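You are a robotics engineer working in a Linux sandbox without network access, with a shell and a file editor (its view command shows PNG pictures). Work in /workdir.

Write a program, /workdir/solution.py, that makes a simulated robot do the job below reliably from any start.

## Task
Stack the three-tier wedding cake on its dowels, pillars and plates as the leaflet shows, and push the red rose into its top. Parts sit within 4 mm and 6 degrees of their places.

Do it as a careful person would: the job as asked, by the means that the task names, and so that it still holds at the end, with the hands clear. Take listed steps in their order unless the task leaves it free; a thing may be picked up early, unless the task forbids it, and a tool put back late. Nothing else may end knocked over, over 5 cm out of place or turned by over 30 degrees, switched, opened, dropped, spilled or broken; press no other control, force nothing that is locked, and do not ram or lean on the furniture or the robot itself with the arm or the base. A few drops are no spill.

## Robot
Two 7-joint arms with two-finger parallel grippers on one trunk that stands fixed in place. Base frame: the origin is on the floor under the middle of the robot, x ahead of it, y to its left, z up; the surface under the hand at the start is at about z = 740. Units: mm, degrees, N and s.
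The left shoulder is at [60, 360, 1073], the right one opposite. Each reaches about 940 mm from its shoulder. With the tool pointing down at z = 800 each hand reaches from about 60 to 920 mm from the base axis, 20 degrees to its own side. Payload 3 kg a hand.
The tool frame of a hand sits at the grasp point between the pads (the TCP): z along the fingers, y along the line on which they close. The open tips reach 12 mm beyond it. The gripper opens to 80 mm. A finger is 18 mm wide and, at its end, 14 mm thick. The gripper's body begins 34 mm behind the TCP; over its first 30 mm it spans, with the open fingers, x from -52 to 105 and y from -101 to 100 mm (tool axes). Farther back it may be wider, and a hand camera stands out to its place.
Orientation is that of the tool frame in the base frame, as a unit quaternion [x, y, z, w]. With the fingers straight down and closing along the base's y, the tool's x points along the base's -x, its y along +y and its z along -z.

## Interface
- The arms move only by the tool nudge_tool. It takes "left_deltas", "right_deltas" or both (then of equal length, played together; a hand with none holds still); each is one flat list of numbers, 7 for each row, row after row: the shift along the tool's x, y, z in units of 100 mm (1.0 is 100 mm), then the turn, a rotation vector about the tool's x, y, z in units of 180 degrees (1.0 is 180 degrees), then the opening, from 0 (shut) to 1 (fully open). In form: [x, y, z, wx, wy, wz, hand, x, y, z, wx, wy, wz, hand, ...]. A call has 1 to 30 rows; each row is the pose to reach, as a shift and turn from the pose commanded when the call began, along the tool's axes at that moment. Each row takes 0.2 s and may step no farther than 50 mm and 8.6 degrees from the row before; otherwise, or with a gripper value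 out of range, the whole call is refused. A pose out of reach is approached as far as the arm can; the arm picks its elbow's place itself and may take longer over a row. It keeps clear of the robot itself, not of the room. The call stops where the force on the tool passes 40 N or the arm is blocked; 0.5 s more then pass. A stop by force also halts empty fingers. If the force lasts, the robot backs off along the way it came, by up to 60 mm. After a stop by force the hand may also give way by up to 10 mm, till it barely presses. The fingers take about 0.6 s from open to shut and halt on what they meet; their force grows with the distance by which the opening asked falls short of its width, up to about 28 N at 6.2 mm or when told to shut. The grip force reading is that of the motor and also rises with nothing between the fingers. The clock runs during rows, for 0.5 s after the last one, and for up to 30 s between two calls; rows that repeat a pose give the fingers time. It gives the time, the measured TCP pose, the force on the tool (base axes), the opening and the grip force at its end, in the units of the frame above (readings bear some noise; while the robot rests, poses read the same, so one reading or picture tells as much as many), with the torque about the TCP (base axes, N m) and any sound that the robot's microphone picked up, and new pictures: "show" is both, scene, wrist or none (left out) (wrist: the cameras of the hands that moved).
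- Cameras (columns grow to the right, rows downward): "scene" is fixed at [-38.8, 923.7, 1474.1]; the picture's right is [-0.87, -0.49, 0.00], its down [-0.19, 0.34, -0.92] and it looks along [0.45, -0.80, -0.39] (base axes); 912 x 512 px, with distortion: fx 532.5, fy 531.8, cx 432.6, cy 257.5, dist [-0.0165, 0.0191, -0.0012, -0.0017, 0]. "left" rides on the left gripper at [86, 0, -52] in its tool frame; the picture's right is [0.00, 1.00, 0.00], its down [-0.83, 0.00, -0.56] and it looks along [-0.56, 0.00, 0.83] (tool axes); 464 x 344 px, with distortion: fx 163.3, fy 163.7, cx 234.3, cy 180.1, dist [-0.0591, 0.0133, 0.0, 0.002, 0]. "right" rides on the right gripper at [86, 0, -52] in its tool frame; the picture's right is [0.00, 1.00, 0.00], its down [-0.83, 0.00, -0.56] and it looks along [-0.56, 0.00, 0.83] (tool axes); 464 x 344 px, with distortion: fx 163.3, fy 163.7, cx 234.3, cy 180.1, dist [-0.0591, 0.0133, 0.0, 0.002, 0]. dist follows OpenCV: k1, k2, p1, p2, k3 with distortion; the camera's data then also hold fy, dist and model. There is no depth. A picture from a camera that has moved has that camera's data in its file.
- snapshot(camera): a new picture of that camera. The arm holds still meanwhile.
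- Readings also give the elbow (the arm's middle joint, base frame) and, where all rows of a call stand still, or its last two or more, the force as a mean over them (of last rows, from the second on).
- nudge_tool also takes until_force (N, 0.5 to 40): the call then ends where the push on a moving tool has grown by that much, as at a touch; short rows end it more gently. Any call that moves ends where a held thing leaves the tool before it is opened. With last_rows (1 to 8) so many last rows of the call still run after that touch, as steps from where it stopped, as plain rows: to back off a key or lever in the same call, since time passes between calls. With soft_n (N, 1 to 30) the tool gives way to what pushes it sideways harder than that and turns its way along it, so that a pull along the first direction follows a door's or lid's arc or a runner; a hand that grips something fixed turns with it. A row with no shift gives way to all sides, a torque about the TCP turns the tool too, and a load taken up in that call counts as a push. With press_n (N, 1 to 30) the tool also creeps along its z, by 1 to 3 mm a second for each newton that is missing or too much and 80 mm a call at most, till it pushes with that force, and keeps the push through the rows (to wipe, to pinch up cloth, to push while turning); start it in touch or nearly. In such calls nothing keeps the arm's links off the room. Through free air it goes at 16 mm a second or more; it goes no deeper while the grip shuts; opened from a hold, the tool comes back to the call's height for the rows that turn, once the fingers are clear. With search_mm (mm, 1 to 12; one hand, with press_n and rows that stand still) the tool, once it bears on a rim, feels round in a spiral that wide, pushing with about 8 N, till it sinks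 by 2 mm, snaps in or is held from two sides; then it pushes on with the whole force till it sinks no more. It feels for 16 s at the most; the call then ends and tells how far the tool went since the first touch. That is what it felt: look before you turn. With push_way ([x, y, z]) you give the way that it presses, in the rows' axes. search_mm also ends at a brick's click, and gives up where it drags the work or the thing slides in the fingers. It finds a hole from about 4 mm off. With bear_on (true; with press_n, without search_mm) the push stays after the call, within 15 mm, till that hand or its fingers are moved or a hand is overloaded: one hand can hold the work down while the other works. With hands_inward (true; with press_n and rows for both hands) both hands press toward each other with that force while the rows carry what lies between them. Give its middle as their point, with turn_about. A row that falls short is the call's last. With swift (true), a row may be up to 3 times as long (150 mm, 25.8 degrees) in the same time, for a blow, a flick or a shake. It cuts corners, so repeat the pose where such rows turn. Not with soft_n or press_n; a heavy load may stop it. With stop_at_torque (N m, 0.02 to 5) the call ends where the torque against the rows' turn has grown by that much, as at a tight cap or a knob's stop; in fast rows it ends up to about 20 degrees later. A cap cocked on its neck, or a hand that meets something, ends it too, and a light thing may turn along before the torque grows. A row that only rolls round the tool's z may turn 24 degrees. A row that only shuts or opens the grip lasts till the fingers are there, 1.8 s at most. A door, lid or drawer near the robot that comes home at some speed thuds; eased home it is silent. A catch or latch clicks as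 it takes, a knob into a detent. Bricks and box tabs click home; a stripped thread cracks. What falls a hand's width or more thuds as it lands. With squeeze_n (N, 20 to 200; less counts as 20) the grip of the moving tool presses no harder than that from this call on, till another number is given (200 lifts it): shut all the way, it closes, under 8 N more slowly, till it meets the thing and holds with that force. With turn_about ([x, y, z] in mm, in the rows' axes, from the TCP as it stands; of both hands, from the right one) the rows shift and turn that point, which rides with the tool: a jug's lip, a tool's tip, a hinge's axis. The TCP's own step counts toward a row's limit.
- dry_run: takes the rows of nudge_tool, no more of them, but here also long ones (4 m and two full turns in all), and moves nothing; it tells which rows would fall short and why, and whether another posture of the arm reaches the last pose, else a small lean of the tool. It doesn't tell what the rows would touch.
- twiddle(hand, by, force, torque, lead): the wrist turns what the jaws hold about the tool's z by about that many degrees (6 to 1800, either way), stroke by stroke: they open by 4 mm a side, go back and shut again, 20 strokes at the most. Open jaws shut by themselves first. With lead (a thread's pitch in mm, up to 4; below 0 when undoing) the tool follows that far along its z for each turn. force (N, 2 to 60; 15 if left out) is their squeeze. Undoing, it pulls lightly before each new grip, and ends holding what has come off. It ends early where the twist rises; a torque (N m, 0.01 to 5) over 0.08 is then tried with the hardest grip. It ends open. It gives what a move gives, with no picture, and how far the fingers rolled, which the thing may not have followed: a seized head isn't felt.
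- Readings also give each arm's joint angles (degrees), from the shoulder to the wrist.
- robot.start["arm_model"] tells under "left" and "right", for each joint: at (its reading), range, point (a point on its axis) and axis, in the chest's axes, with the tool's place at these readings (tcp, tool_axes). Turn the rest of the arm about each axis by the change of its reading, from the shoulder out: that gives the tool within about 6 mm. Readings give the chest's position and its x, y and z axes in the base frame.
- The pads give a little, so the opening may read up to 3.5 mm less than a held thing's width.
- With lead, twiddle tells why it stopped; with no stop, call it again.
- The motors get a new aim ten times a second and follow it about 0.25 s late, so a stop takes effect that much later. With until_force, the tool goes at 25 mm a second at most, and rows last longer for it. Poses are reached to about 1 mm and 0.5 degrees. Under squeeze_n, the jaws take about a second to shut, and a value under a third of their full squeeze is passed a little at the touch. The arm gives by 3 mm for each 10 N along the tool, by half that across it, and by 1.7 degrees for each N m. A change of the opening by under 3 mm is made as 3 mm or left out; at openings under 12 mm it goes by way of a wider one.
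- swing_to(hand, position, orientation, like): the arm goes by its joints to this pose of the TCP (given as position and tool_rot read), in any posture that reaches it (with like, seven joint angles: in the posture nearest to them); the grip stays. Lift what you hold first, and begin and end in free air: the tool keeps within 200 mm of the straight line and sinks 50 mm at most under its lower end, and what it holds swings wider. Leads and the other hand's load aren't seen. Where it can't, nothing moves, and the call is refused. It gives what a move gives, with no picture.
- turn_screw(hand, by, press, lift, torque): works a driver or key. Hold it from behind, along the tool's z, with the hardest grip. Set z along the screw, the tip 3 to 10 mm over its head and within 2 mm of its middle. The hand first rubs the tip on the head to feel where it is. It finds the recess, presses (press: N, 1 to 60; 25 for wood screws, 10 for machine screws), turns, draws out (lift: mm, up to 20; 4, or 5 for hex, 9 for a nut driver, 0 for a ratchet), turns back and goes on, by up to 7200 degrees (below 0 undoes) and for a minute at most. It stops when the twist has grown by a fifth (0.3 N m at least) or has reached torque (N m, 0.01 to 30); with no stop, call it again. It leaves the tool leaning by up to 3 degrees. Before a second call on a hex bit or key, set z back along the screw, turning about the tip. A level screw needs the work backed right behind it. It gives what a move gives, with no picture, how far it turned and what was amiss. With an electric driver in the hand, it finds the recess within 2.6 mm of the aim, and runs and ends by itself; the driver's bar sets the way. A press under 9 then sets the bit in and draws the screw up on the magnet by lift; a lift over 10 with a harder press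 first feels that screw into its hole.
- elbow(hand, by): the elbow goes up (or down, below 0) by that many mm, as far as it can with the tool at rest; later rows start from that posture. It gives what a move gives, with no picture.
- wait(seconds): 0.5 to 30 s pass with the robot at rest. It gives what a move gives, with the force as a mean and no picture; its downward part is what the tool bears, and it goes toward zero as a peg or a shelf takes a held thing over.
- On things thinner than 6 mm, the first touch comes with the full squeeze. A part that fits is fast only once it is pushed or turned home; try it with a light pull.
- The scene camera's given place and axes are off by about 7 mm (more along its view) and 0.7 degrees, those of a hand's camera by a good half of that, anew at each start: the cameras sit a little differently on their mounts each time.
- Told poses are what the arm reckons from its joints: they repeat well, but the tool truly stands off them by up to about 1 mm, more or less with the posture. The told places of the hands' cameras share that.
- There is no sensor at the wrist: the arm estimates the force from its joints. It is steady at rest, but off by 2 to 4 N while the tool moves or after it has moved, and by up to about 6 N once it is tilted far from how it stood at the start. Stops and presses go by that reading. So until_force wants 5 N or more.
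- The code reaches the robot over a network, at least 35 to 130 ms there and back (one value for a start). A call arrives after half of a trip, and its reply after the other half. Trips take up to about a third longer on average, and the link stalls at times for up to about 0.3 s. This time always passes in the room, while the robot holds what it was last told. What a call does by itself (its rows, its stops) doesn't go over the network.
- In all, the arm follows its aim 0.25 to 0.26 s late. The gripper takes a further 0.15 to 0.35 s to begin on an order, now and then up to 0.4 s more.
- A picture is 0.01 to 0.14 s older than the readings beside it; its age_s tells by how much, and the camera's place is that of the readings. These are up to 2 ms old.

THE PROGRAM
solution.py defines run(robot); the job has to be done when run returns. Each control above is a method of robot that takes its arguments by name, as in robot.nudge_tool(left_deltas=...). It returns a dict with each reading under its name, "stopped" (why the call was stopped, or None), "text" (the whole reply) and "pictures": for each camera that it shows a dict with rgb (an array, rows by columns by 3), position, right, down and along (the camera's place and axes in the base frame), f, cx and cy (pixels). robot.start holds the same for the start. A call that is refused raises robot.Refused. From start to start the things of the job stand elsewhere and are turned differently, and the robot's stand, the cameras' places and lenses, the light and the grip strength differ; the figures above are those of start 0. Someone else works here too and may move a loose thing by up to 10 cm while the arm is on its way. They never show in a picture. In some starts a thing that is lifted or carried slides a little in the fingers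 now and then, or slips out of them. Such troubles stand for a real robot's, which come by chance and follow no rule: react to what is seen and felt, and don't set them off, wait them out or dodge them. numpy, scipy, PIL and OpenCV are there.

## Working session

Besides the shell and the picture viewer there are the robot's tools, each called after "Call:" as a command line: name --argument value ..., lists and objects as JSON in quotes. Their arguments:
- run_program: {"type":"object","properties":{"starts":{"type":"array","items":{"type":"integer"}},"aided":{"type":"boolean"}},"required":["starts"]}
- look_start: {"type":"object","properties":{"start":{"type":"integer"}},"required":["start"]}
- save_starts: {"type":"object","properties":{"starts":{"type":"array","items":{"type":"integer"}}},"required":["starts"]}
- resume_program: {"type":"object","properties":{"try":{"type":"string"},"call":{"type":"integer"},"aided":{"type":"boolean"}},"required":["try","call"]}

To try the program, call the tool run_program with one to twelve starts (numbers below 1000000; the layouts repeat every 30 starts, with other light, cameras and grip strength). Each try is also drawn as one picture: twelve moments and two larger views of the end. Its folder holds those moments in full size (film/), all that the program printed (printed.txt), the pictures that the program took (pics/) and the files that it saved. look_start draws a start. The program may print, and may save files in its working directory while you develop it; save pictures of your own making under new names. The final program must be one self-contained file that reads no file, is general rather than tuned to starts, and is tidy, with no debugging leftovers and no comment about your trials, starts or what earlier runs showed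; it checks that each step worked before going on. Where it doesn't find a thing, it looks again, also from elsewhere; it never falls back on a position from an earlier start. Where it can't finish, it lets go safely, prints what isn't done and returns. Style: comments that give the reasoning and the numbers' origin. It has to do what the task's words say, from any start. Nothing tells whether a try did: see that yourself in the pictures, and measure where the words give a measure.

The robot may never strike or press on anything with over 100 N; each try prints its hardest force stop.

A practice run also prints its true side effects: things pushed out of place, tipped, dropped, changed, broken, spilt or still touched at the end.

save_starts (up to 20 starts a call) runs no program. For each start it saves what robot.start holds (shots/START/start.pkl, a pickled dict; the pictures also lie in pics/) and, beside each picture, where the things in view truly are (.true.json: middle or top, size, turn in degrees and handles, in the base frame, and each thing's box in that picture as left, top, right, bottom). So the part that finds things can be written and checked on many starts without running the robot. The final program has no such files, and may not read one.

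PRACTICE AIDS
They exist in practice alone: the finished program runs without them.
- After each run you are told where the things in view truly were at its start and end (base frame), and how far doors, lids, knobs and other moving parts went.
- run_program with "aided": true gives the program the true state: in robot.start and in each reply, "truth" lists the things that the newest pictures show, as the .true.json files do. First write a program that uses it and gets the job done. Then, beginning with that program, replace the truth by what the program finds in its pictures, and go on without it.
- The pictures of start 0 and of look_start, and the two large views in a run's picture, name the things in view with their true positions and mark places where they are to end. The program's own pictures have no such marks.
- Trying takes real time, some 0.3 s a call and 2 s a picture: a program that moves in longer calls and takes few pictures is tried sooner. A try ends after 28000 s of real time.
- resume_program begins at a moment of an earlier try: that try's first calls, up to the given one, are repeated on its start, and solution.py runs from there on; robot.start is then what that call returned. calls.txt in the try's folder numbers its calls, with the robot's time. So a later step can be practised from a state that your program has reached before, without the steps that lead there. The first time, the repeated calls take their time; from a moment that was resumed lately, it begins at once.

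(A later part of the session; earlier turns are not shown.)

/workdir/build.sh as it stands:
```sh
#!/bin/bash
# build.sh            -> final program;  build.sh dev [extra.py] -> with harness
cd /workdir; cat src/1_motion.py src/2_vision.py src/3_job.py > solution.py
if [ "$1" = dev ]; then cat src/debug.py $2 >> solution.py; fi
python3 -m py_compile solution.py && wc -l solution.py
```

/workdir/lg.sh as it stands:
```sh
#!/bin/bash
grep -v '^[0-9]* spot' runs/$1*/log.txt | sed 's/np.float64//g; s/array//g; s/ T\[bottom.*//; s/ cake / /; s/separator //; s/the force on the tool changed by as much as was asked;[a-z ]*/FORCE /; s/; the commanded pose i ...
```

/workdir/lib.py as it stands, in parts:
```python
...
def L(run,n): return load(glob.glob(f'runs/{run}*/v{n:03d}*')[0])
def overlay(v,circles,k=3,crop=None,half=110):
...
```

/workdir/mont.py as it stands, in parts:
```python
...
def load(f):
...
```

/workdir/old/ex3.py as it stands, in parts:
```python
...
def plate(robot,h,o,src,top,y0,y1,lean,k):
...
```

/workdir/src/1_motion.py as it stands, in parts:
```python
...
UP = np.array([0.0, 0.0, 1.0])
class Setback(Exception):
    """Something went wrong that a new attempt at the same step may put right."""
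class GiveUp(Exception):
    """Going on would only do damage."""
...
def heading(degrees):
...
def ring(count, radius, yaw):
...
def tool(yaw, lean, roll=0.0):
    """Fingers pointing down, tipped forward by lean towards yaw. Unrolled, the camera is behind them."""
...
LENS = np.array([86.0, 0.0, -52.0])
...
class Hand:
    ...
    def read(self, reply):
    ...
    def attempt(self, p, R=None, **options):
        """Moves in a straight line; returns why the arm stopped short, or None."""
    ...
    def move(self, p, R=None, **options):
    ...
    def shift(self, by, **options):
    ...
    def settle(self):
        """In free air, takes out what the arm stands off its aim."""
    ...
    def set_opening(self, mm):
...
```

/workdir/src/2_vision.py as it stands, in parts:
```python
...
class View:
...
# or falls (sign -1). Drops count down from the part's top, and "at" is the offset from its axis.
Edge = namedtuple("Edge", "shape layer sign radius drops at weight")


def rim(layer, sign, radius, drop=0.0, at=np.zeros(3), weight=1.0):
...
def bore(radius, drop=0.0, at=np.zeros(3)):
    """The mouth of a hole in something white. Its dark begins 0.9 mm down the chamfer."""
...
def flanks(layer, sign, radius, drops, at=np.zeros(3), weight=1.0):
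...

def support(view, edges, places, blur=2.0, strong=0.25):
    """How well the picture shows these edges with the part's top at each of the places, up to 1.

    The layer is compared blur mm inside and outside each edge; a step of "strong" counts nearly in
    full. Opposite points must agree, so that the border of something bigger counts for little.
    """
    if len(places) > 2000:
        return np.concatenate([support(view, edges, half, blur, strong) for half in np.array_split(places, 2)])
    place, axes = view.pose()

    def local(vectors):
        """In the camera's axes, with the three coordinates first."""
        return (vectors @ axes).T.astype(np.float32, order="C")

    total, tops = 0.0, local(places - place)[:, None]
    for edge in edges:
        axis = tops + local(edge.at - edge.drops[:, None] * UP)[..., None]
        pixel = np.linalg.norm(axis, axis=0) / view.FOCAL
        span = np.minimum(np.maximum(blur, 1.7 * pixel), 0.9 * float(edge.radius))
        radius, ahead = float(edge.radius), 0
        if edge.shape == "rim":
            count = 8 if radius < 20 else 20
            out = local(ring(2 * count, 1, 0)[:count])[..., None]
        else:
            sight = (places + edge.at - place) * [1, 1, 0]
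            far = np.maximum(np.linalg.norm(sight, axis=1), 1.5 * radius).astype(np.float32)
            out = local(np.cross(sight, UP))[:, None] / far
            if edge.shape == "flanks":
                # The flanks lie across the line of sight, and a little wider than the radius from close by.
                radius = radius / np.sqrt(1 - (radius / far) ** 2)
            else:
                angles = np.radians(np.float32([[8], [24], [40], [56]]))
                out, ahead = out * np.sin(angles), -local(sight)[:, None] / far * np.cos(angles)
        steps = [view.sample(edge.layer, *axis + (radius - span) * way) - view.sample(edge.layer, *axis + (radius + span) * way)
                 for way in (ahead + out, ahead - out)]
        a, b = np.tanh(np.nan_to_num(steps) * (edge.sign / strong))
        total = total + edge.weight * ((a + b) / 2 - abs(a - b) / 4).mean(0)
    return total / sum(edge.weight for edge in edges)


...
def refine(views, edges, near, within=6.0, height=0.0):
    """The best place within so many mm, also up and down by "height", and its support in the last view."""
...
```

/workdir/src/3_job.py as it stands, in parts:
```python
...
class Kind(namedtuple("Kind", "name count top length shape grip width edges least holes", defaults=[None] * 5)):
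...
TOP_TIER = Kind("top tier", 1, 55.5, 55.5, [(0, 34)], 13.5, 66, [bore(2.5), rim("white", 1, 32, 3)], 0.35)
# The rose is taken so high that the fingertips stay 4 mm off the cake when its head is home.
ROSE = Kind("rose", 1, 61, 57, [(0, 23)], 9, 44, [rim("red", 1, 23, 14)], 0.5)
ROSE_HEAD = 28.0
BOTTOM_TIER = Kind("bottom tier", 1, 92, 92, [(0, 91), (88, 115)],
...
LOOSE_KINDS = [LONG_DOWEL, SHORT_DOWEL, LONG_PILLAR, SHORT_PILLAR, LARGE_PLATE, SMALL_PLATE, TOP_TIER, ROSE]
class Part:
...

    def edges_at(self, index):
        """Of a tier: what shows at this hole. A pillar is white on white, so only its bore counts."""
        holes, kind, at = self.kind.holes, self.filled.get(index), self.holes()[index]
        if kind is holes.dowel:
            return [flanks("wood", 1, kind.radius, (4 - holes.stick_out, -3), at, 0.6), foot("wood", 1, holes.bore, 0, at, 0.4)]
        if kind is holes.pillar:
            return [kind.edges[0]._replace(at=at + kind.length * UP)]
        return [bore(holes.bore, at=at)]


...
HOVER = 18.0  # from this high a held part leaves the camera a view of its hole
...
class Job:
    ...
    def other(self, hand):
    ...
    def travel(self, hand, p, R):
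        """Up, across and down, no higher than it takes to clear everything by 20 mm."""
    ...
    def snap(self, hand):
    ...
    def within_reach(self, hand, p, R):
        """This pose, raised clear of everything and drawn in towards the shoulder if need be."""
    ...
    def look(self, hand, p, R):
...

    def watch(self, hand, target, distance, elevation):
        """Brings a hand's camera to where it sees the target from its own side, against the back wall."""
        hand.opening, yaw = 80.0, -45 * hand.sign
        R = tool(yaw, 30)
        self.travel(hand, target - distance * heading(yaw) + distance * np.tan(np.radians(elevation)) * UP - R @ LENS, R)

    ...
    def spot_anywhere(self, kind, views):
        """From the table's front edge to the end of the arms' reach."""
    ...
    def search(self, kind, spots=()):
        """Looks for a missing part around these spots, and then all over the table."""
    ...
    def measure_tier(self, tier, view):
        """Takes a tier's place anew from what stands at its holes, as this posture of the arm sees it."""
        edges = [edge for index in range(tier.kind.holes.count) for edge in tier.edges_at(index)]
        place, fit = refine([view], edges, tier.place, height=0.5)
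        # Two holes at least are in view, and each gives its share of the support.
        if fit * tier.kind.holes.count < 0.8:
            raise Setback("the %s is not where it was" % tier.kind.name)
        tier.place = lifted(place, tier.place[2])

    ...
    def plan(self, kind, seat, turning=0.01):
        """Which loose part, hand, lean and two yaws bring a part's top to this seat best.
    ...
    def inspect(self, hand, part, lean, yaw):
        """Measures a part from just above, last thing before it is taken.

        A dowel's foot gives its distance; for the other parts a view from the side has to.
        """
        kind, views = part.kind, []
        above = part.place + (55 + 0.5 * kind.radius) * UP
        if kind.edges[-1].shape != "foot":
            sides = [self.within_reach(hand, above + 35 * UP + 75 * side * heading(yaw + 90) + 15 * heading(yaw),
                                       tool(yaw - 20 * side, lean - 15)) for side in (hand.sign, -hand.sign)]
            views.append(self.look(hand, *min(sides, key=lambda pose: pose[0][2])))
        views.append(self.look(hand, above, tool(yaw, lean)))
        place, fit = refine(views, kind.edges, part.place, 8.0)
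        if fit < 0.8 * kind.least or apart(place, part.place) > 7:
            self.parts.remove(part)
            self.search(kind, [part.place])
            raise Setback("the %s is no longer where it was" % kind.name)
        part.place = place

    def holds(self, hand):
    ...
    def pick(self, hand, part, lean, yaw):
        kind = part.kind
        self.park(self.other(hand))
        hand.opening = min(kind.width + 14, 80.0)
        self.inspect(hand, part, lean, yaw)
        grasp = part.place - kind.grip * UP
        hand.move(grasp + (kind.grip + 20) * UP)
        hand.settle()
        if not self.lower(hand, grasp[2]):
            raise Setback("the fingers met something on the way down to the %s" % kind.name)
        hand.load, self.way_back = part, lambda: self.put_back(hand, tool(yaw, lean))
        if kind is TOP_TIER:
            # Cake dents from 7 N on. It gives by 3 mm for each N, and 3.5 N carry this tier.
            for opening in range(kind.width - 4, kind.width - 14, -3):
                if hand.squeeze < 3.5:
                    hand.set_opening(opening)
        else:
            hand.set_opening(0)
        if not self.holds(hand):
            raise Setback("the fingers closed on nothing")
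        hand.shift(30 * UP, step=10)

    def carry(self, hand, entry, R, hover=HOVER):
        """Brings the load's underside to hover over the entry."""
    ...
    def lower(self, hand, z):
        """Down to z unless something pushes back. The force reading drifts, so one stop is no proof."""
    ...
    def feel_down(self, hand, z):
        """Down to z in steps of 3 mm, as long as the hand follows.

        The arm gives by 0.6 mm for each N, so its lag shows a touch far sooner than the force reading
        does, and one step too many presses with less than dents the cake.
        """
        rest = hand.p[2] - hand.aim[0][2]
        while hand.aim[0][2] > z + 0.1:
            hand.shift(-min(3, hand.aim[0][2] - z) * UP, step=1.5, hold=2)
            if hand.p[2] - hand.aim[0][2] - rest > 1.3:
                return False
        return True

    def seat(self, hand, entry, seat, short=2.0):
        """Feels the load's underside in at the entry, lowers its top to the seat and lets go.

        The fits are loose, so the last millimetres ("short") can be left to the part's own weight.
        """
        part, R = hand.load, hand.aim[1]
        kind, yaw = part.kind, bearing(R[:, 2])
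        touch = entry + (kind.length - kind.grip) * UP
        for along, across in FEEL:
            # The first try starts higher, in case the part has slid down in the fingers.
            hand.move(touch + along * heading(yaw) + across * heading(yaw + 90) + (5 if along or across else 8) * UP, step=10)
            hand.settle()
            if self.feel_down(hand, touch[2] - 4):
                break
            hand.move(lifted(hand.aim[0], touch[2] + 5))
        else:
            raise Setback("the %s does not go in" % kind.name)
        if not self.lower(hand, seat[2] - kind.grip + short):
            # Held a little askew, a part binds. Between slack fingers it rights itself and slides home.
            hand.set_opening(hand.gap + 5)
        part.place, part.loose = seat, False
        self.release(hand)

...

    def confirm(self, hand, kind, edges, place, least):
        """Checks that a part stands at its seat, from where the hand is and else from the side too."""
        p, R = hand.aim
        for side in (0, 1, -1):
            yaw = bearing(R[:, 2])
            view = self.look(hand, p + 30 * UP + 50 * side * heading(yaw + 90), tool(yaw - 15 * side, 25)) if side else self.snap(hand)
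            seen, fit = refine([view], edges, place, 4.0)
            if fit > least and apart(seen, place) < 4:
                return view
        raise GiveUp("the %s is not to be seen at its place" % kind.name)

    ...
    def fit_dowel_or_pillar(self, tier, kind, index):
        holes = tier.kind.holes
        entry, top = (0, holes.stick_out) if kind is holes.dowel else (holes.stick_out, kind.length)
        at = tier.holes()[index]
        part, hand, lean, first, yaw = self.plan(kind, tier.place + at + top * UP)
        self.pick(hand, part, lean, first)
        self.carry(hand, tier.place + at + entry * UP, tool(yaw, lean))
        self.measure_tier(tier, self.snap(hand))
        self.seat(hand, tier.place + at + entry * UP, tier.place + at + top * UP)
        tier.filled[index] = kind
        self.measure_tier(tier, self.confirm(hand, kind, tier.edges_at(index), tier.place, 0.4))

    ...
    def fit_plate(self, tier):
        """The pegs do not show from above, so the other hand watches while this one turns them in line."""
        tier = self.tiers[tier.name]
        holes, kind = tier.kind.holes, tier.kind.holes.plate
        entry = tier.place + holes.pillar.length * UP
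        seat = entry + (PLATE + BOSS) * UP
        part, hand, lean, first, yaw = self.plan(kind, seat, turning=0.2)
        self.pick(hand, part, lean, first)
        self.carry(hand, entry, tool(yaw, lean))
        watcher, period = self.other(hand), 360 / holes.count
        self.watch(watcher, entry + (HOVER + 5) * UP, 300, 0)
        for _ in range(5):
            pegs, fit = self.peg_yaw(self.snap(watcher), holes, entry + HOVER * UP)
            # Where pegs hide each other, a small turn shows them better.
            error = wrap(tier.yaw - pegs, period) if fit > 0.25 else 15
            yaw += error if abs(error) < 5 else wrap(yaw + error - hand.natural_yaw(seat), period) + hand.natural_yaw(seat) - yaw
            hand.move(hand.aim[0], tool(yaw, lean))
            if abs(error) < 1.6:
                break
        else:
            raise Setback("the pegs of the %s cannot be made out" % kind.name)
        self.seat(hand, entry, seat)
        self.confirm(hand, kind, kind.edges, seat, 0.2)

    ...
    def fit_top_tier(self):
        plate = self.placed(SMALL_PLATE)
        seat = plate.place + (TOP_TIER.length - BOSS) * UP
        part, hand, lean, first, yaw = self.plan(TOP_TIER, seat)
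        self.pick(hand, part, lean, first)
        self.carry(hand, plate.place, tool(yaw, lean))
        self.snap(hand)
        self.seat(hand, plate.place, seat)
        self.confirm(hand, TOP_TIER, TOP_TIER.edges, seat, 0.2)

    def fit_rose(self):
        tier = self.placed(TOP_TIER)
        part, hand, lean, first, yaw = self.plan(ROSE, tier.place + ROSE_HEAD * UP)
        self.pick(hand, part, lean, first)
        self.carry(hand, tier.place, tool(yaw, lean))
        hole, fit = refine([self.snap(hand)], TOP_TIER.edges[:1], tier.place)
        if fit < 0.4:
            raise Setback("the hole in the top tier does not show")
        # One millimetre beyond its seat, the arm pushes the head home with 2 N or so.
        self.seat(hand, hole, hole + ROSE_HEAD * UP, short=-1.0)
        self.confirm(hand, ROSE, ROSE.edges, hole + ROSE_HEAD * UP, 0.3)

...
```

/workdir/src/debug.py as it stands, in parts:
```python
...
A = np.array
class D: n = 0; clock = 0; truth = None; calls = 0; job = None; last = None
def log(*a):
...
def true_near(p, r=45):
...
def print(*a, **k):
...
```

View /workdir/v/a.png

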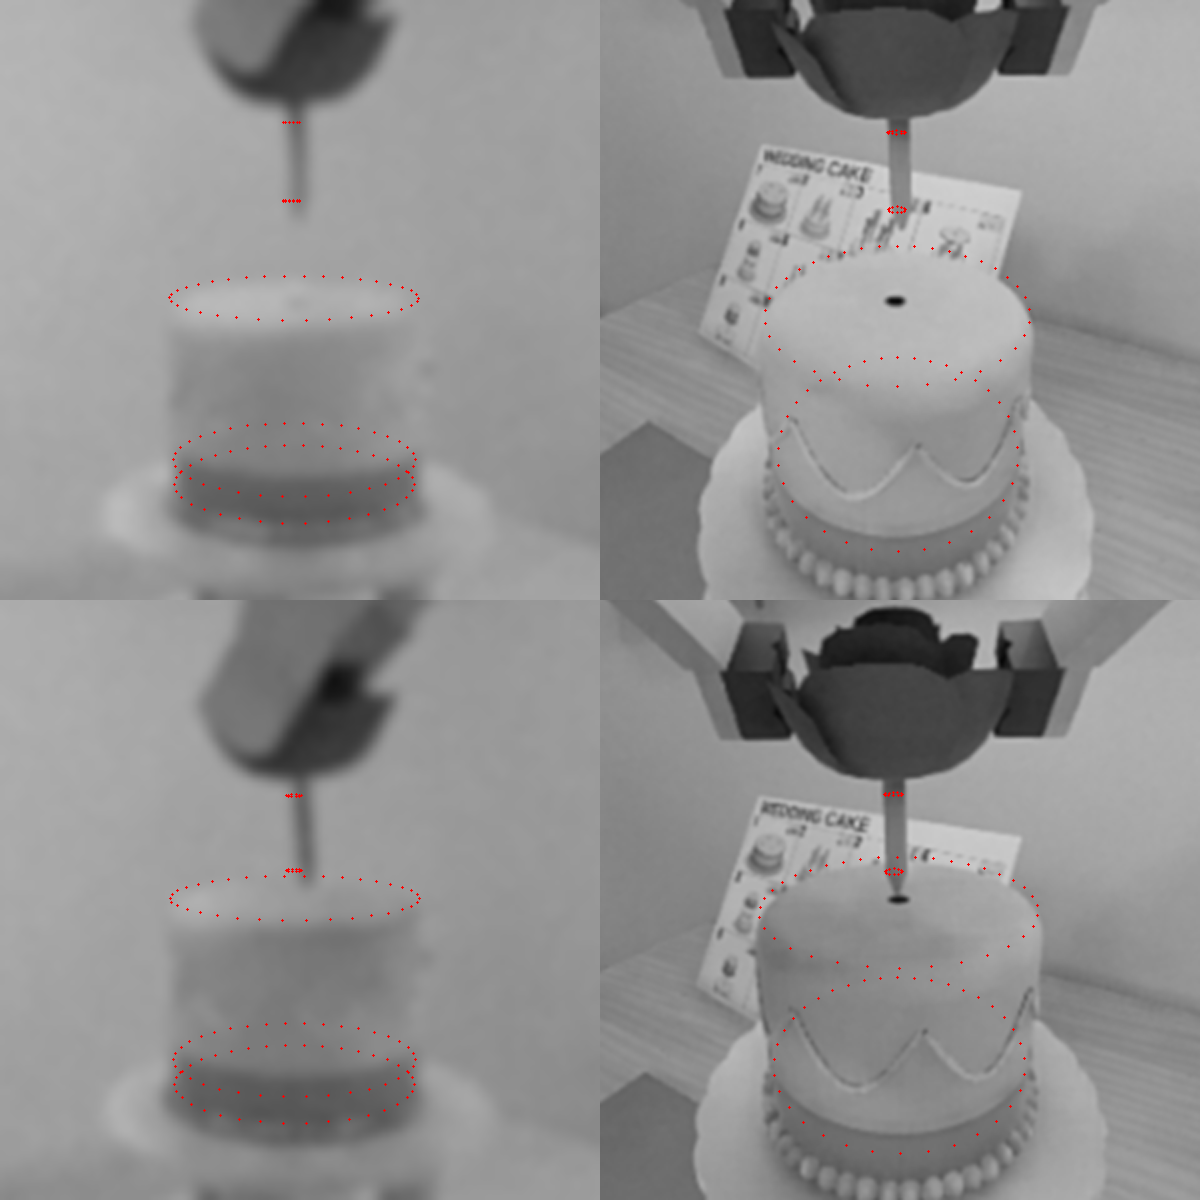

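```bash
cd /workdir && python3 - <<'E'
s=open('src/2_vision.py').read()
def rep(a,b):
    global s
    assert s.count(a)==1,(s.count(a),a)
    s=s.replace(a,b)
a=s.index("        radius, ahead = float(edge.radius), 0"); b=s.index("        steps = [view.sample")
s=s[:a]+'''        radius, ahead = float(edge.radius), 0
        sight = axis[:, :1]
        level = sight - up * (up * sight).sum(0)
        far = np.maximum(np.linalg.norm(level, axis=0), 1.5 * radius)
        out = np.cross(level, up, axis=0) / far
        if edge.shape == "rim":
            count = 8 if radius < 20 else 20
            out = local(ring(2 * count, 1, 0)[:count])[..., None]
        elif edge.shape == "flanks":
            # The flanks lie across the line of sight, and a little wider than the radius from close by.
            radius = radius / np.sqrt(1 - (radius / far) ** 2)
        elif edge.shape == "foot":
            angles = np.radians(np.float32([[8], [24], [40], [56]]))
            out, ahead = out * np.sin(angles), -level / far * np.cos(angles)
        else:
            sight = sight / np.linalg.norm(sight, axis=0)
            height = np.sqrt(SQUAT ** 2 + (1 - SQUAT ** 2) * (up * sight).sum(0) ** 2)
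            angles = np.linspace(0, np.pi, 16, endpoint=False, dtype=np.float32)[:, None]
            out = out * np.cos(angles) + height * np.cross(out, sight, axis=0) * np.sin(angles)
'''+s[b:]
rep('''    total, tops = 0.0, local(places - place)[:, None]''','''    total, tops, up = 0.0, local(places - place)[:, None], local(UP)[:, None, None]''')
rep('''def support(view''','''def ball(layer, sign, radius, drop):
    """The outline of a ball that is only SQUAT times as high as it is wide."""
    return Edge("ball", layer, sign, radius, np.array([drop]), np.zeros(3), 1.0)


def support(view''')
rep('''Edge = namedtuple("Edge", "shape layer sign radius drops at weight")
''','''Edge = namedtuple("Edge", "shape layer sign radius drops at weight")
SQUAT = 0.62
''')
open('src/2_vision.py','w').write(s)
E
cat > /tmp/t.py <<'E'
exec(open('lib.py').read())
import time
T=A([631,-314,811.])
cs=[[L(r,n-1),L(r,n)] for r,n in (('032_start9',81),('032_start11',87),('032_start12',81),('033',2),('029',2),('027',21))]
for sq in (.55,.62,.7):
  SQUAT=sq
  for r,d in ((22,14),(23,14),(22,15.5),(23,15.5)):
    E=[ball("red",1,r,d)]
    e=A([[*(p-T)[:2],f,*(refine(vs[1:],E,T)[0]-T)[:2]] for vs in cs for p,f in [refine(vs,E,T+[1,1,0])]])
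    w=L('033',5);top=L('033',4).tcp+9*UP
    p,f=refine([w],E,top,2,5)
    print(sq,r,d,e.mean(0),e.std(0),'side',p-top,f)
job=Job.__new__(Job);job.parts=[];job.fixtures=[];job.mat=750.
V=[L('032_start9',n) for n in range(1,9)];t=time.time()
for k in LOOSE_KINDS: job.spot_anywhere(k,V)
print(time.time()-t,len(job.parts))
E
python3 /tmp/t.py
```

```text
0.55 22 14 [-2.3  -2.54  0.58 -4.63 -1.63] [2.31 2.24 0.29 2.05 3.16] side [-0.5  -0.65 -2.65] 0.45014137
0.55 23 14 [-3.72 -1.63  0.82 -4.24 -1.72] [1.99 2.67 0.37 2.15 3.08] side [ 3.3  -4.15 -2.35] 0.44577438
0.55 22 15.5 [-2.35 -1.28  0.76 -3.44 -1.15] [2.46 2.83 0.36 2.39 3.34] side [ 1.   -2.35 -1.35] 0.45232505
0.55 23 15.5 [-2.19 -1.18  0.82 -2.92 -1.28] [2.41 2.86 0.37 2.61 3.25] side [ 3.3  -4.15 -0.85] 0.44577438
0.62 22 14 [-2.98 -2.14  0.73 -4.51 -1.69] [2.24 2.57 0.35 2.05 3.14] side [ 3.45 -4.45 -2.2 ] 0.44458237
0.62 23 14 [-2.59 -2.11  0.74 -4.   -1.73] [2.24 2.49 0.35 2.22 3.09] side [ 3.45 -3.95 -1.85] 0.41464543
0.62 22 15.5 [-2.58 -1.19  0.82 -3.16 -1.34] [2.27 2.84 0.37 2.49 3.22] side [ 3.45 -4.45 -0.7 ] 0.44458237
0.62 23 15.5 [-1.98 -1.25  0.82 -2.72 -1.3 ] [2.48 2.82 0.37 2.66 3.24] side [ 3.45 -3.8  -0.35] 0.41363
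0.7 22 14 [-2.94 -2.07  0.75 -4.28 -1.72] [2.12 2.58 0.36 2.09 3.1 ] side [ 3.45 -3.   -1.  ] 0.38754582
0.7 23 14 [-1.88 -2.03  0.57 -3.33 -1.44] [2.53 2.57 0.28 2.37 3.26] side [ 4.45 -3.45 -0.35] 0.35325348
0.7 22 15.5 [-2.3  -1.17  0.82 -2.9  -1.26] [2.37 2.85 0.37 2.6  3.27] side [ 3.45 -3.    0.5 ] 0.38754582
0.7 23 15.5 [-1.71 -1.18  0.77 -2.43 -1.26] [2.58 2.85 0.35 2.74 3.25] side [ 4.45 -3.45  1.15] 0.35325348
4.0867180824279785 18
```

```bash
cd /workdir && cat > /tmp/t.py <<'E'
exec(open('lib.py').read())
T=A([631,-314,811.])
cs=[[L(r,n-1),L(r,n)] for r,n in (('032_start9',81),('032_start11',87),('032_start12',81),('033',2),('029',2))]
for sq in (.62,.7):
  SQUAT=sq
  for r,d in ((22,15.5),(23,15.5),(22,17),(23,17),(22,18.5)):
    E=[ball("red",1,r,d)]
    e=A([[*(p-T)[:2],f,*(refine(vs[1:],E,T)[0]-T)[:2]] for vs in cs for p,f in [refine(vs,E,T+[1,1,0])]])
    print(sq,r,d,e.mean(0),e.std(0))
ims=[]
for v in cs[0]+cs[4]:
    ims.append(overlay(v,[(T-10*UP,23),(T,10),(T-28*UP,8)],k=4,half=60))
cv2.imwrite('v/a.png',np.hstack(ims))
E
python3 /tmp/t.py
```

```text
0.62 22 15.5 [-1.6   0.06  0.98 -2.1   0.08] [0.7  0.52 0.01 0.86 0.57]
0.62 23 15.5 [-0.88 -0.01  0.98 -1.57  0.13] [0.42 0.55 0.02 0.79 0.57]
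0.62 22 17 [-0.44  0.76  0.95 -0.49  0.63] [0.42 0.39 0.03 0.65 0.38]
0.62 23 17 [ 0.14  0.7   0.99 -0.07  0.7 ] [0.45 0.53 0.01 0.59 0.49]
0.62 22 18.5 [0.54 1.51 0.89 0.89 1.3 ] [0.3  0.53 0.06 0.55 0.51]
0.7 22 15.5 [-1.27  0.09  0.98 -1.79  0.18] [0.61 0.52 0.01 0.84 0.62]
0.7 23 15.5 [-0.56  0.07  0.93 -1.23  0.18] [0.27 0.56 0.05 0.58 0.5 ]
0.7 22 17 [-0.2   0.64  0.95 -0.2   0.44] [0.48 0.4  0.03 0.66 0.29]
0.7 23 17 [0.3  0.63 0.98 0.21 0.54] [0.53 0.45 0.01 0.46 0.41]
0.7 22 18.5 [0.76 1.43 0.93 1.33 0.96] [0.42 0.47 0.05 0.5  0.34]
```

View /workdir/v/a.png

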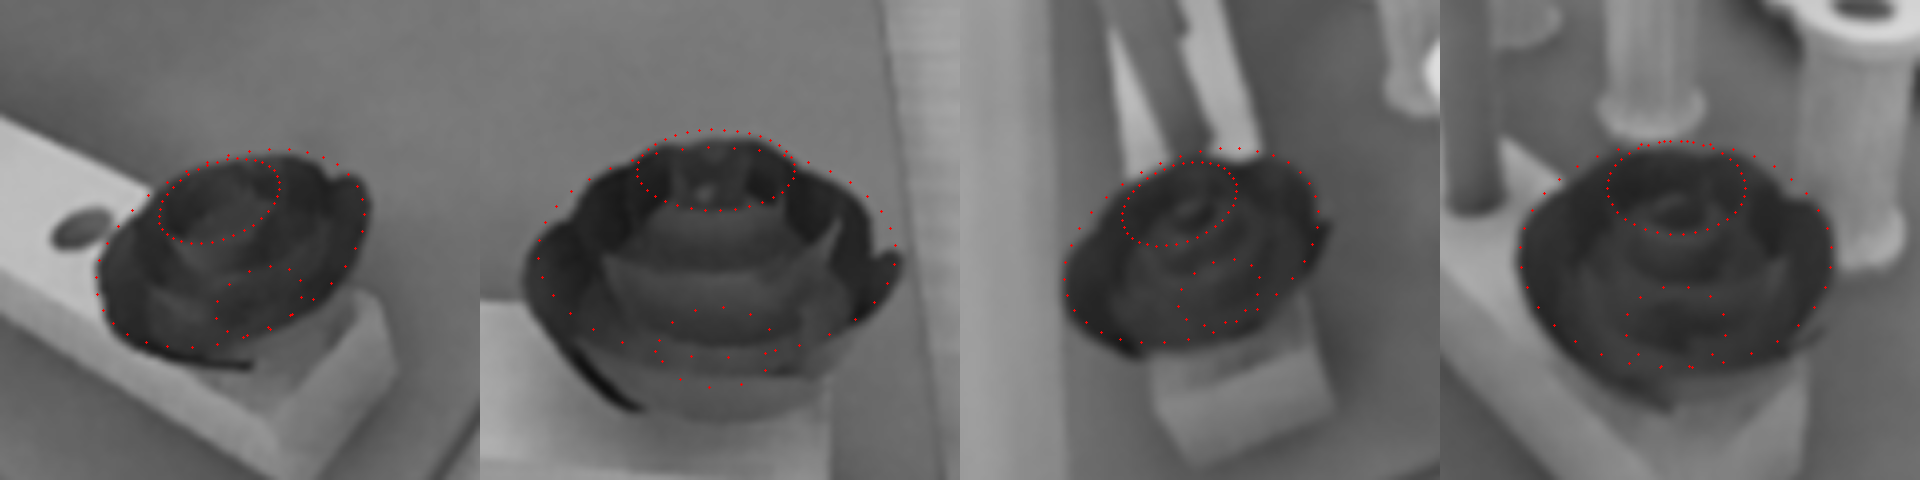

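```bash
cd /workdir && sed -i 's/^SQUAT = 0.62/SQUAT = 0.65/' src/2_vision.py && python3 - <<'E'
s=open('src/3_job.py').read()
def rep(a,b):
    global s
    assert s.count(a)==1,(s.count(a),a)
    s=s.replace(a,b)
rep('''[rim("red", 1, 23, 14)], 0.5)
ROSE_HEAD = 28.0''','''[ball("red", 1, 23, 16.5)], 0.5)
ROSE_HEAD, ROSE_STEM = 28.0, [flanks("white", -1, 2, (40, 52))]''')
rep('''    def seat(self, hand, entry, seat, short=2.0):''','''    def seat(self, hand, entry, seat, feel=4.0, short=2.0):''')
rep('''touch[2] - 4):''','''touch[2] - feel):''')
rep('''        hole, fit = refine([self.snap(hand)], TOP_TIER.edges[:1], tier.place)
        if fit < 0.4:
            raise Setback("the hole in the top tier does not show")
        # One millimetre beyond its seat, the arm pushes the head home with 2 N or so.
        self.seat(hand, hole, hole + ROSE_HEAD * UP, short=-1.0)
''','''        self.watch(self.other(hand), tier.place + HOVER * UP)
        views = [self.snap(self.other(hand)), self.snap(hand)]
        hole, fit = refine(views[1:], TOP_TIER.edges[:1], tier.place)
        if fit < 0.4:
            raise Setback("the hole in the top tier does not show")
        # The round head lets the stem tip in the fingers, and the hole forgives only 1.5 mm.
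        held = hand.p + ROSE.grip * UP
        stem, _ = refine(views, ROSE_STEM, held, 5.0)
        entry = hole - (stem - held) * all(support(view, ROSE_STEM, stem[None]) > 0.35 for view in views)
        # The tier yields by 9 mm before a miss is felt. It also yields, with under 2 N, to the 4 mm
        # by which the head is pushed beyond its seat.
        self.seat(hand, entry, hole + ROSE_HEAD * UP, feel=14.0, short=-4.0)
''')
rep('''    def watch(self, hand, target, distance, elevation):
        """Brings a hand's camera to where it sees the target from its own side, against the back wall."""
        hand.opening, yaw = 80.0, -45 * hand.sign
        R = tool(yaw, 30)
        self.travel(hand, target - distance * heading(yaw) + distance * np.tan(np.radians(elevation)) * UP - R @ LENS, R)''',
'''    def watch(self, hand, target):
        """Brings a hand's camera level with the target on its own side; any nearer, the arms would meet."""
        hand.opening, yaw = 80.0, -45 * hand.sign
        R = tool(yaw, 30)
        self.travel(hand, target - 300 * heading(yaw) - R @ LENS, R)''')
rep('''entry + (HOVER + 5) * UP, 300, 0)''','''entry + (HOVER + 5) * UP)''')
rep('''            # Cake dents from 7 N on. It gives by 3 mm for each N, and 3.5 N carry this tier.
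            for opening in range(kind.width - 4, kind.width - 14, -3):
                if hand.squeeze < 3.5:
                    hand.set_opening(opening)''','''            # Cake dents from 7 N on. Squeezed by 10 mm, this tier pushes back with 4.5 N, which carry it.
            for squash in (4, 7, 10):
                hand.set_opening(kind.width - squash)''')
rep('''        hand.settle()
        if not self.lower(hand, grasp[2]):''','''        hand.settle()
        refine([self.snap(hand)], kind.edges, part.place, 3.0)
        if not self.lower(hand, grasp[2]):''')
rep('''            view = self.look(hand, p + 30 * UP + 50 * side * heading(yaw + 90), tool(yaw - 15 * side, 25)) if side else self.snap(hand)''',
'''            pose = self.within_reach(hand, p + 50 * side * heading(yaw + 90), tool(yaw - 15 * side, 30))
            view = self.look(hand, *pose) if side else self.snap(hand)''')
rep('''self.plan(TOP_TIER, seat)''','''self.plan(TOP_TIER, seat, turning=0.2)''')
rep('''        self.carry(hand, plate.place, tool(yaw, lean))
        self.snap(hand)
''','''        self.carry(hand, plate.place, tool(yaw, lean))
''')
rep('''        self.confirm(hand, TOP_TIER, TOP_TIER.edges, seat, 0.2)''','''        self.confirm(hand, TOP_TIER, TOP_TIER.edges[:1], seat, 0.5)''')
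open('src/3_job.py','w').write(s)
E
cat > x5.py <<'E'
STATE = pickle.load(open('/workdir/runs/032_start9/state_top_tier.pkl', 'rb'))
FIRST = 9
_fr = Job.fit_rose
def fit_rose(job):
    _fr(job); job.snap(job.left)
Job.fit_rose = fit_rose
E
./build.sh dev x5.py
```

```text
1159 solution.py
```

Call:
resume_program --try "032_start9" --call 436 --aided true

```text
start 9: the program ran to its end; ended at 686 s after 36 calls; force stops 0; side effects: none; picture: runs/034_start9/film.png
truly, at the start (base frame, mm): bottom cake tier middle [795.0, 50.0, 796.0], turned -90.0 degrees; long cake dowel middle [630.0, -115.0, 814.0], turned -90.0 degrees; long cake pillar middle [697.0, -115.0, 780.0], turned -90.0 degrees; long cake dowel middle [630.0, -163.0, 814.0], turned -90.0 degrees; long cake pillar middle [697.0, -177.0, 780.0], turned -90.0 degrees; long cake dowel middle [630.0, -211.0, 814.0], turned -90.0 degrees; long cake pillar middle [697.0, -239.0, 780.0], turned -90.0 degrees; long cake dowel middle [630.0, -259.0, 814.0], turned -90.0 degrees; long cake pillar middle [697.0, -301.0, 780.0], turned -90.0 degrees; large separator plate middle [830.0, -255.0, 765.0], turned -90.0 degrees; middle cake tier middle [700.0, 320.0, 808.0], turned -90.0 degrees; short cake dowel middle [780.0, -115.0, 797.0], turned -90.0 degrees; short cake pillar middle [630.0, 110.0, 772.0], turned -90.0 degrees; short cake dowel middle [830.0, -115.0, 797.0], turned -90.0 degrees; short cake pillar middle [630.0, 50.0, 772.0], turned -90.0 degrees; short cake dowel middle [880.0, -115.0, 797.0], turned -90.0 degrees
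truly, at the end (base frame, mm): bottom cake tier middle [795.0, 50.0, 796.0], turned -90.0 degrees; long cake pillar middle [833.0, 14.0, 872.0], turned -89.0 degrees; long cake pillar middle [833.0, 88.0, 872.0], turned -75.0 degrees; long cake pillar middle [759.0, 14.0, 872.0], turned -67.0 degrees; long cake pillar middle [759.0, 88.0, 872.0], turned -89.0 degrees; large separator plate middle [796.0, 51.0, 906.0], turned -90.0 degrees; middle cake tier middle [796.0, 51.0, 943.0], turned -92.0 degrees; short cake pillar middle [831.0, 49.0, 1001.0], turned -86.0 degrees; short cake pillar middle [778.0, 22.0, 1001.0], turned -81.0 degrees; short cake pillar middle [781.0, 81.0, 1001.0], turned -83.0 degrees; small separator plate middle [797.0, 51.0, 1028.0], turned -92.0 degrees; top cake tier middle [798.0, 51.0, 1056.0], turned -97.0 degrees; large red sugar rose middle [797.0, 51.0, 1087.0], turned -77.0 degrees
Done: rose
```

```bash
cd /workdir; ./lg.sh 034; ls runs/034*/v*; python3 mont.py v/a.png 1.3 3 "runs/034*/v003*" "runs/034*/v006*" "runs/034*/v007*:162,70,140"
```

```text
0 plan rose [ 630.  -315.   810.9] right lean 35 yaws 8 30 call 437
643   v2 inspect [ 631.1 -313.1  810.9] d [1.1 1.9 0. ] fit 0.99 T[large red sugar rose [ 631. -314.] y-90 t2 z[753. 813.]]
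646   v3 pick [ 630.6 -312.8  810.9] d [-0.5  0.4  0. ] fit 0.83 T[large red sugar rose [ 631. -314.] y-90 t2 z[753. 813.]]
650   picked gap 43.9 F 34.3 q [  23   29  -12  119  137    3 -129]
657   carried [ 797.5   49.7 1150.3] gap 43.4 F 33.1 q [ 39  39 -16  64  15  43  -8]
660     held large red sugar rose off [-0.5 -1.7  4.7] tilt 5
660     held large red sugar rose off [-0.5 -1.7  4.7] tilt 5
660   v5 fit_rose [ 796.8   51.1 1084.4] d [-0.4  1.4  0. ] fit 1.00 T[top tier [796.  51.] y-98 t0 z[1029. 1084.]]
660   v5 fit_rose [ 797.6   46.7 1159.3] d [ 0.1 -3.   0. ] fit 0.83 T[large red sugar rose [797.  48.] y-72 t5 z[1101. 1164.]]
674   stop ['lower'] row 3 (right hand): FORCE [0.4, 1.0, 1.2] [-2.1, 1.8, -1.1]
675   stop ['lower'] row 3 (right hand): FORCE [-0.1, 0.8, 0.8] [-0.5, 1.6, -1.6]
675   lower stopped at [ 797.1   53.9 1112.5] goal 1099.4
680   v6 confirm [ 798.4   54.4 1112.4] d [1.6 3.3 0. ] fit 0.94 T[large red sugar rose [797.  51.] y-77 t2 z[1057. 1117.]]
680 PRINT Done: rose call 470
686 end cpu 1 calls 472 pics 7
runs/034_start9/v001_inspect.pkl
runs/034_start9/v002_inspect.pkl
runs/034_start9/v003_pick.pkl
runs/034_start9/v004_fit_rose.pkl
runs/034_start9/v005_fit_rose.pkl
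runs/034_start9/v006_confirm.pkl
runs/034_start9/v007_fit_rose.pkl
```

View /workdir/v/a.png

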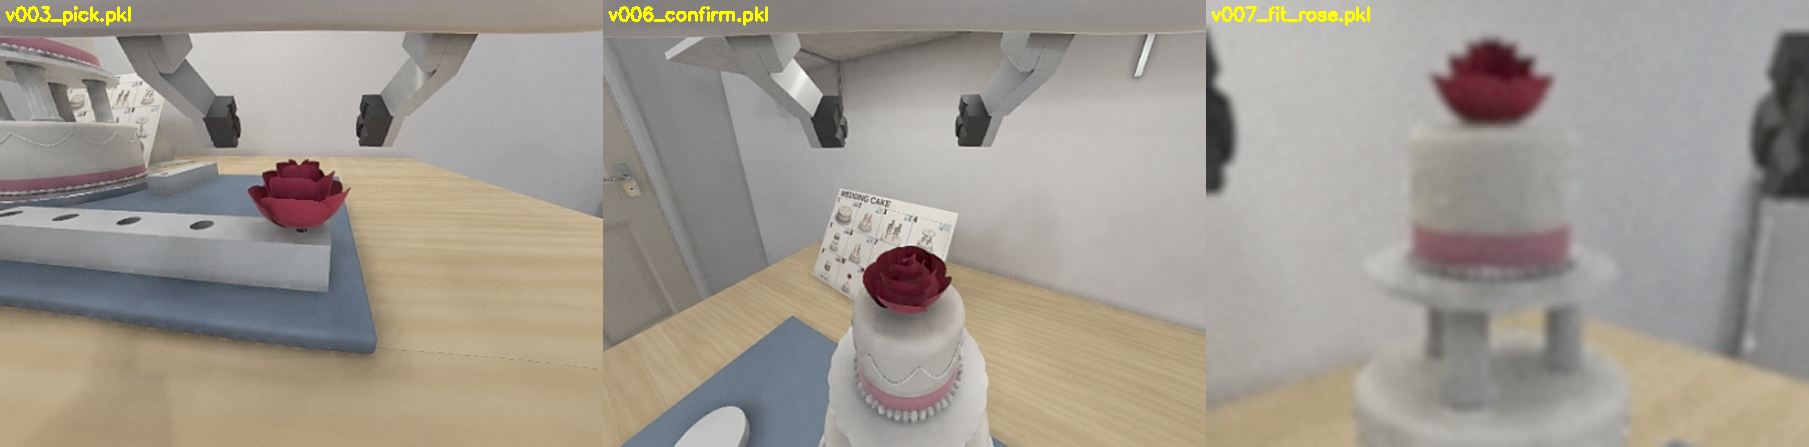

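```bash
cd /workdir && cat > x5.py <<'E'
STATE = pickle.load(open('/workdir/runs/032_start9/state_top_tier.pkl', 'rb'))
FIRST = 9
_fr = Job.fit_rose
def fit_rose(job):
    _fr(job); h = job.right
    def show():
        v = job.snap(job.left); log(true_near(A([797, 51, 1117])), true_near(A([797, 51, 1084])), refine([v], ROSE.edges, A([797, 51, 1114]), 1, 6))
    show(); h.set_opening(0); h.move(A([798, 52, 1140]))
    for i in range(10):
        h.shift(-2 * UP, step=2, hold=2); lag = h.p[2] - h.aim[0][2]; log(h.p, "%.1f" % lag, D.last["right_contact_force"])
        if lag > 2.5: break
    show(); h.shift(40 * UP); show()
Job.fit_rose = fit_rose
E
./build.sh dev x5.py
```

```text
1166 solution.py
```

Call:
resume_program --try "032_start9" --call 436 --aided true

```text
start 9: the program ran to its end; ended at 702 s after 50 calls; force stops 0; side effects: none; picture: runs/035_start9/film.png
truly, at the start (base frame, mm): bottom cake tier middle [795.0, 50.0, 796.0], turned -90.0 degrees; long cake dowel middle [630.0, -115.0, 814.0], turned -90.0 degrees; long cake pillar middle [697.0, -115.0, 780.0], turned -90.0 degrees; long cake dowel middle [630.0, -163.0, 814.0], turned -90.0 degrees; long cake pillar middle [697.0, -177.0, 780.0], turned -90.0 degrees; long cake dowel middle [630.0, -211.0, 814.0], turned -90.0 degrees; long cake pillar middle [697.0, -239.0, 780.0], turned -90.0 degrees; long cake dowel middle [630.0, -259.0, 814.0], turned -90.0 degrees; long cake pillar middle [697.0, -301.0, 780.0], turned -90.0 degrees; large separator plate middle [830.0, -255.0, 765.0], turned -90.0 degrees; middle cake tier middle [700.0, 320.0, 808.0], turned -90.0 degrees; short cake dowel middle [780.0, -115.0, 797.0], turned -90.0 degrees; short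 cake pillar middle [630.0, 110.0, 772.0], turned -90.0 degrees; short cake dowel middle [830.0, -115.0, 797.0], turned -90.0 degrees; short cake pillar middle [630.0, 50.0, 772.0], turned -90.0 degrees; short cake dowel middle [880.0, -115.0, 797.0], turned -90.0 degrees
truly, at the end (base frame, mm): bottom cake tier middle [795.0, 50.0, 796.0], turned -90.0 degrees; long cake pillar middle [833.0, 14.0, 872.0], turned -89.0 degrees; long cake pillar middle [833.0, 88.0, 872.0], turned -75.0 degrees; long cake pillar middle [759.0, 14.0, 872.0], turned -67.0 degrees; long cake pillar middle [759.0, 88.0, 872.0], turned -89.0 degrees; large separator plate middle [796.0, 51.0, 906.0], turned -90.0 degrees; middle cake tier middle [796.0, 51.0, 943.0], turned -92.0 degrees; short cake pillar middle [830.0, 49.0, 1001.0], turned -87.0 degrees; short cake pillar middle [778.0, 22.0, 1001.0], turned -81.0 degrees; short cake pillar middle [781.0, 81.0, 1001.0], turned -83.0 degrees; small separator plate middle [797.0, 51.0, 1028.0], turned -92.0 degrees; top cake tier middle [797.0, 52.0, 1056.0], turned -98.0 degrees; large red sugar rose middle [796.0, 52.0, 1087.0], turned -68.0 degrees
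Done: rose
```

```bash
cd /workdir && ./lg.sh 035
```

```text
0 plan rose [ 630.  -315.   810.9] right lean 35 yaws 8 30 call 437
643   v2 inspect [ 631.1 -313.   810.9] d [1.1 2.  0. ] fit 0.99 T[large red sugar rose [ 631. -314.] y-90 t2 z[753. 813.]]
645   v3 pick [ 630.3 -313.1  810.9] d [-0.9 -0.1  0. ] fit 0.81 T[large red sugar rose [ 631. -314.] y-90 t2 z[753. 813.]]
651   picked gap 43.9 F 35.5 q [  24   29  -12  119  138    3 -130]
657   carried [ 796.7   50.  1150.5] gap 43.9 F 34.9 q [ 40  39 -18  64  16  44  -8]
660     held large red sugar rose off [ 0.3 -1.   2.5] tilt 3
660     held large red sugar rose off [ 0.3 -1.   2.5] tilt 3
660   v5 fit_rose [ 796.5   51.4 1084.4] d [-0.6  1.6  0. ] fit 1.00 T[top tier [796.  51.] y-98 t0 z[1029. 1084.]]
660   v5 fit_rose [ 795.2   48.4 1159.5] d [-1.5 -1.6  0. ] fit 0.94 T[large red sugar rose [797.  49.] y-68 t3 z[1101. 1162.]]
675   stop ['lower'] row 5 (right hand): FORCE [-1.8, 0.4, 1.6] [-0.3, -0.4, 0.1]
676   stop ['lower'] row 3 (right hand): FORCE [-1.7, 0.5, 1.6] [-1.0, 1.2, 1.1]
676   lower stopped at [ 797.7   52.5 1105.2] goal 1099.4
681   v6 confirm [ 799.6   53.8 1112.4] d [3.1 2.4 0. ] fit 0.98 T[large red sugar rose [798.  51.] y-68 t1 z[1058. 1117.]]
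681   v7 show [ 800.5   47.5 1114.8] d [ 3.5 -3.5  0.8] fit 0.67 T[large red sugar rose [798.  51.] y-68 t1 z[1058. 1117.]]
681 T[large red sugar rose [798.  51.] y-68 t1 z[1058. 1117.]] T[top tier [797.  51.] y-98 t0 z[1029. 1084.]] (([ 800.5,   47.5, 1114.8]), np.float32(0.6667544))
685 [ 798.3   52.  1137.4] -0.6 [-1.6, 1.0, 0.5]
686 [ 798.2   52.  1135.5] -0.5 [-0.4, -0.5, 1.0]
687 [ 798.4   52.  1133.3] -0.7 [0.1, -0.1, 0.6]
688 [ 798.4   51.9 1131.3] -0.7 [0.6, 0.3, 0.1]
690 [ 798.2   51.8 1130.3] 0.3 [0.5, 0.1, 2.5]
691 [ 798.    51.5 1128.2] 0.2 [0.1, 0.8, 2.9]
692 [ 797.3   51.8 1126.9] 0.9 [0.8, 1.5, 4.9]
693 [ 797.6   51.5 1126.3] 2.3 [0.8, 1.8, 7.1]
694 [ 798.1   51.5 1126. ] 4.0 [0.7, 2.1, 8.8]
694   v8 show [ 798.5   48.5 1110.5] d [ 1.5 -2.5 -3.5] fit 0.60 T[large red sugar rose [797.  52.] y-68 t1 z[1053. 1112.]]
694 T[large red sugar rose [797.  52.] y-68 t1 z[1053. 1112.]] T[top tier [797.  52.] y-98 t1 z[1021. 1077.]] (([ 798.5,   48.5, 1110.5]), np.float32(0.59943956))
695   v9 show [ 800.5   47.5 1113.7] d [ 3.5 -3.5 -0.3] fit 0.69 T[large red sugar rose [797.  52.] y-68 t2 z[1056. 1116.]]
695 T[large red sugar rose [797.  52.] y-68 t2 z[1056. 1116.]] T[top tier [797.  52.] y-98 t0 z[1028. 1083.]] (([ 800.5,   47.5, 1113.7]), np.float32(0.691195))
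695 PRINT Done: rose call 484
702 end cpu 1 calls 486 pics 9
```

```bash
cd /workdir && python3 - <<'E'
s=open('src/3_job.py').read()
def rep(a,b):
    global s
    assert s.count(a)==1,(s.count(a),a)
    s=s.replace(a,b)
rep('''# The rose is taken so high that the fingertips stay 4 mm off the cake when its head is home.
ROSE = Kind("rose", 1, 61, 57, [(0, 23)], 9, 44, [ball("red", 1, 23, 16.5)], 0.5)
ROSE_HEAD, ROSE_STEM = 28.0, [flanks("white", -1, 2, (40, 52))]''','''# The rose is taken so high that the fingertips stay 7 mm off the cake when its head is home.
ROSE = Kind("rose", 1, 63, 60, [(0, 23)], 11, 44, [ball("red", 1, 23, 18.5)], 0.5)
ROSE_HEAD, ROSE_STEM = 33.0, [flanks("white", -1, 2, (42, 54))]''')
rep('''It also yields, with under 2 N, to the 4 mm''','''It also yields, with about 1 N, to the 2 mm''')
rep('short=-4.0','short=-2.0')
rep('''            if self.feel_down(hand, touch[2] - feel):
                break''','''            if self.feel_down(hand, touch[2] - feel) or not self.holds(hand):
                break''')
rep('''            hand.shift(-min(3, hand.aim[0][2] - z) * UP, step=1.5, hold=2)
            if hand.p[2] - hand.aim[0][2] - rest > 1.3:''','''            stopped = hand.attempt(hand.aim[0] - min(3, hand.aim[0][2] - z) * UP, step=1.5, hold=2)
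            if stopped or hand.p[2] - hand.aim[0][2] - rest > 1.3:''')
rep('''        raise GiveUp("the %s is not to be seen at its place" % kind.name)''','''        self.parts.remove(part)
        self.search(part.kind, [part.place])
        raise Setback("the %s is not to be seen at its place" % part.kind.name)''')
rep('def confirm(self, hand, kind, edges','def confirm(self, hand, part, edges')
s=s.replace('self.confirm(hand, kind,','self.confirm(hand, part,').replace('self.confirm(hand, TOP_TIER,','self.confirm(hand, part,').replace('self.confirm(hand, ROSE,','self.confirm(hand, part,')
rep('''        tier.filled[index] = kind
        self.measure_tier(tier, self.confirm(hand, part, tier.edges_at(index), tier.place, 0.4))''','''        view = self.confirm(hand, part, tier.edges_at(index, kind), tier.place, 0.4)
        tier.filled[index] = kind
        self.measure_tier(tier, view)''')
rep('''    def edges_at(self, index):
        """Of a tier: what shows at this hole. A pillar is white on white, so only its bore counts."""
        holes, kind, at = self.kind.holes, self.filled.get(index), self.holes()[index]''','''    def edges_at(self, index, kind):
        """Of a tier: what shows with that kind at this hole. A pillar is white on white but for its bore."""
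        holes, at = self.kind.holes, self.holes()[index]''')
rep('for edge in tier.edges_at(index)]','for edge in tier.edges_at(index, tier.filled.get(index))]')
open('src/3_job.py','w').write(s)
E
./build.sh dev
```

```text
1156 solution.py
```

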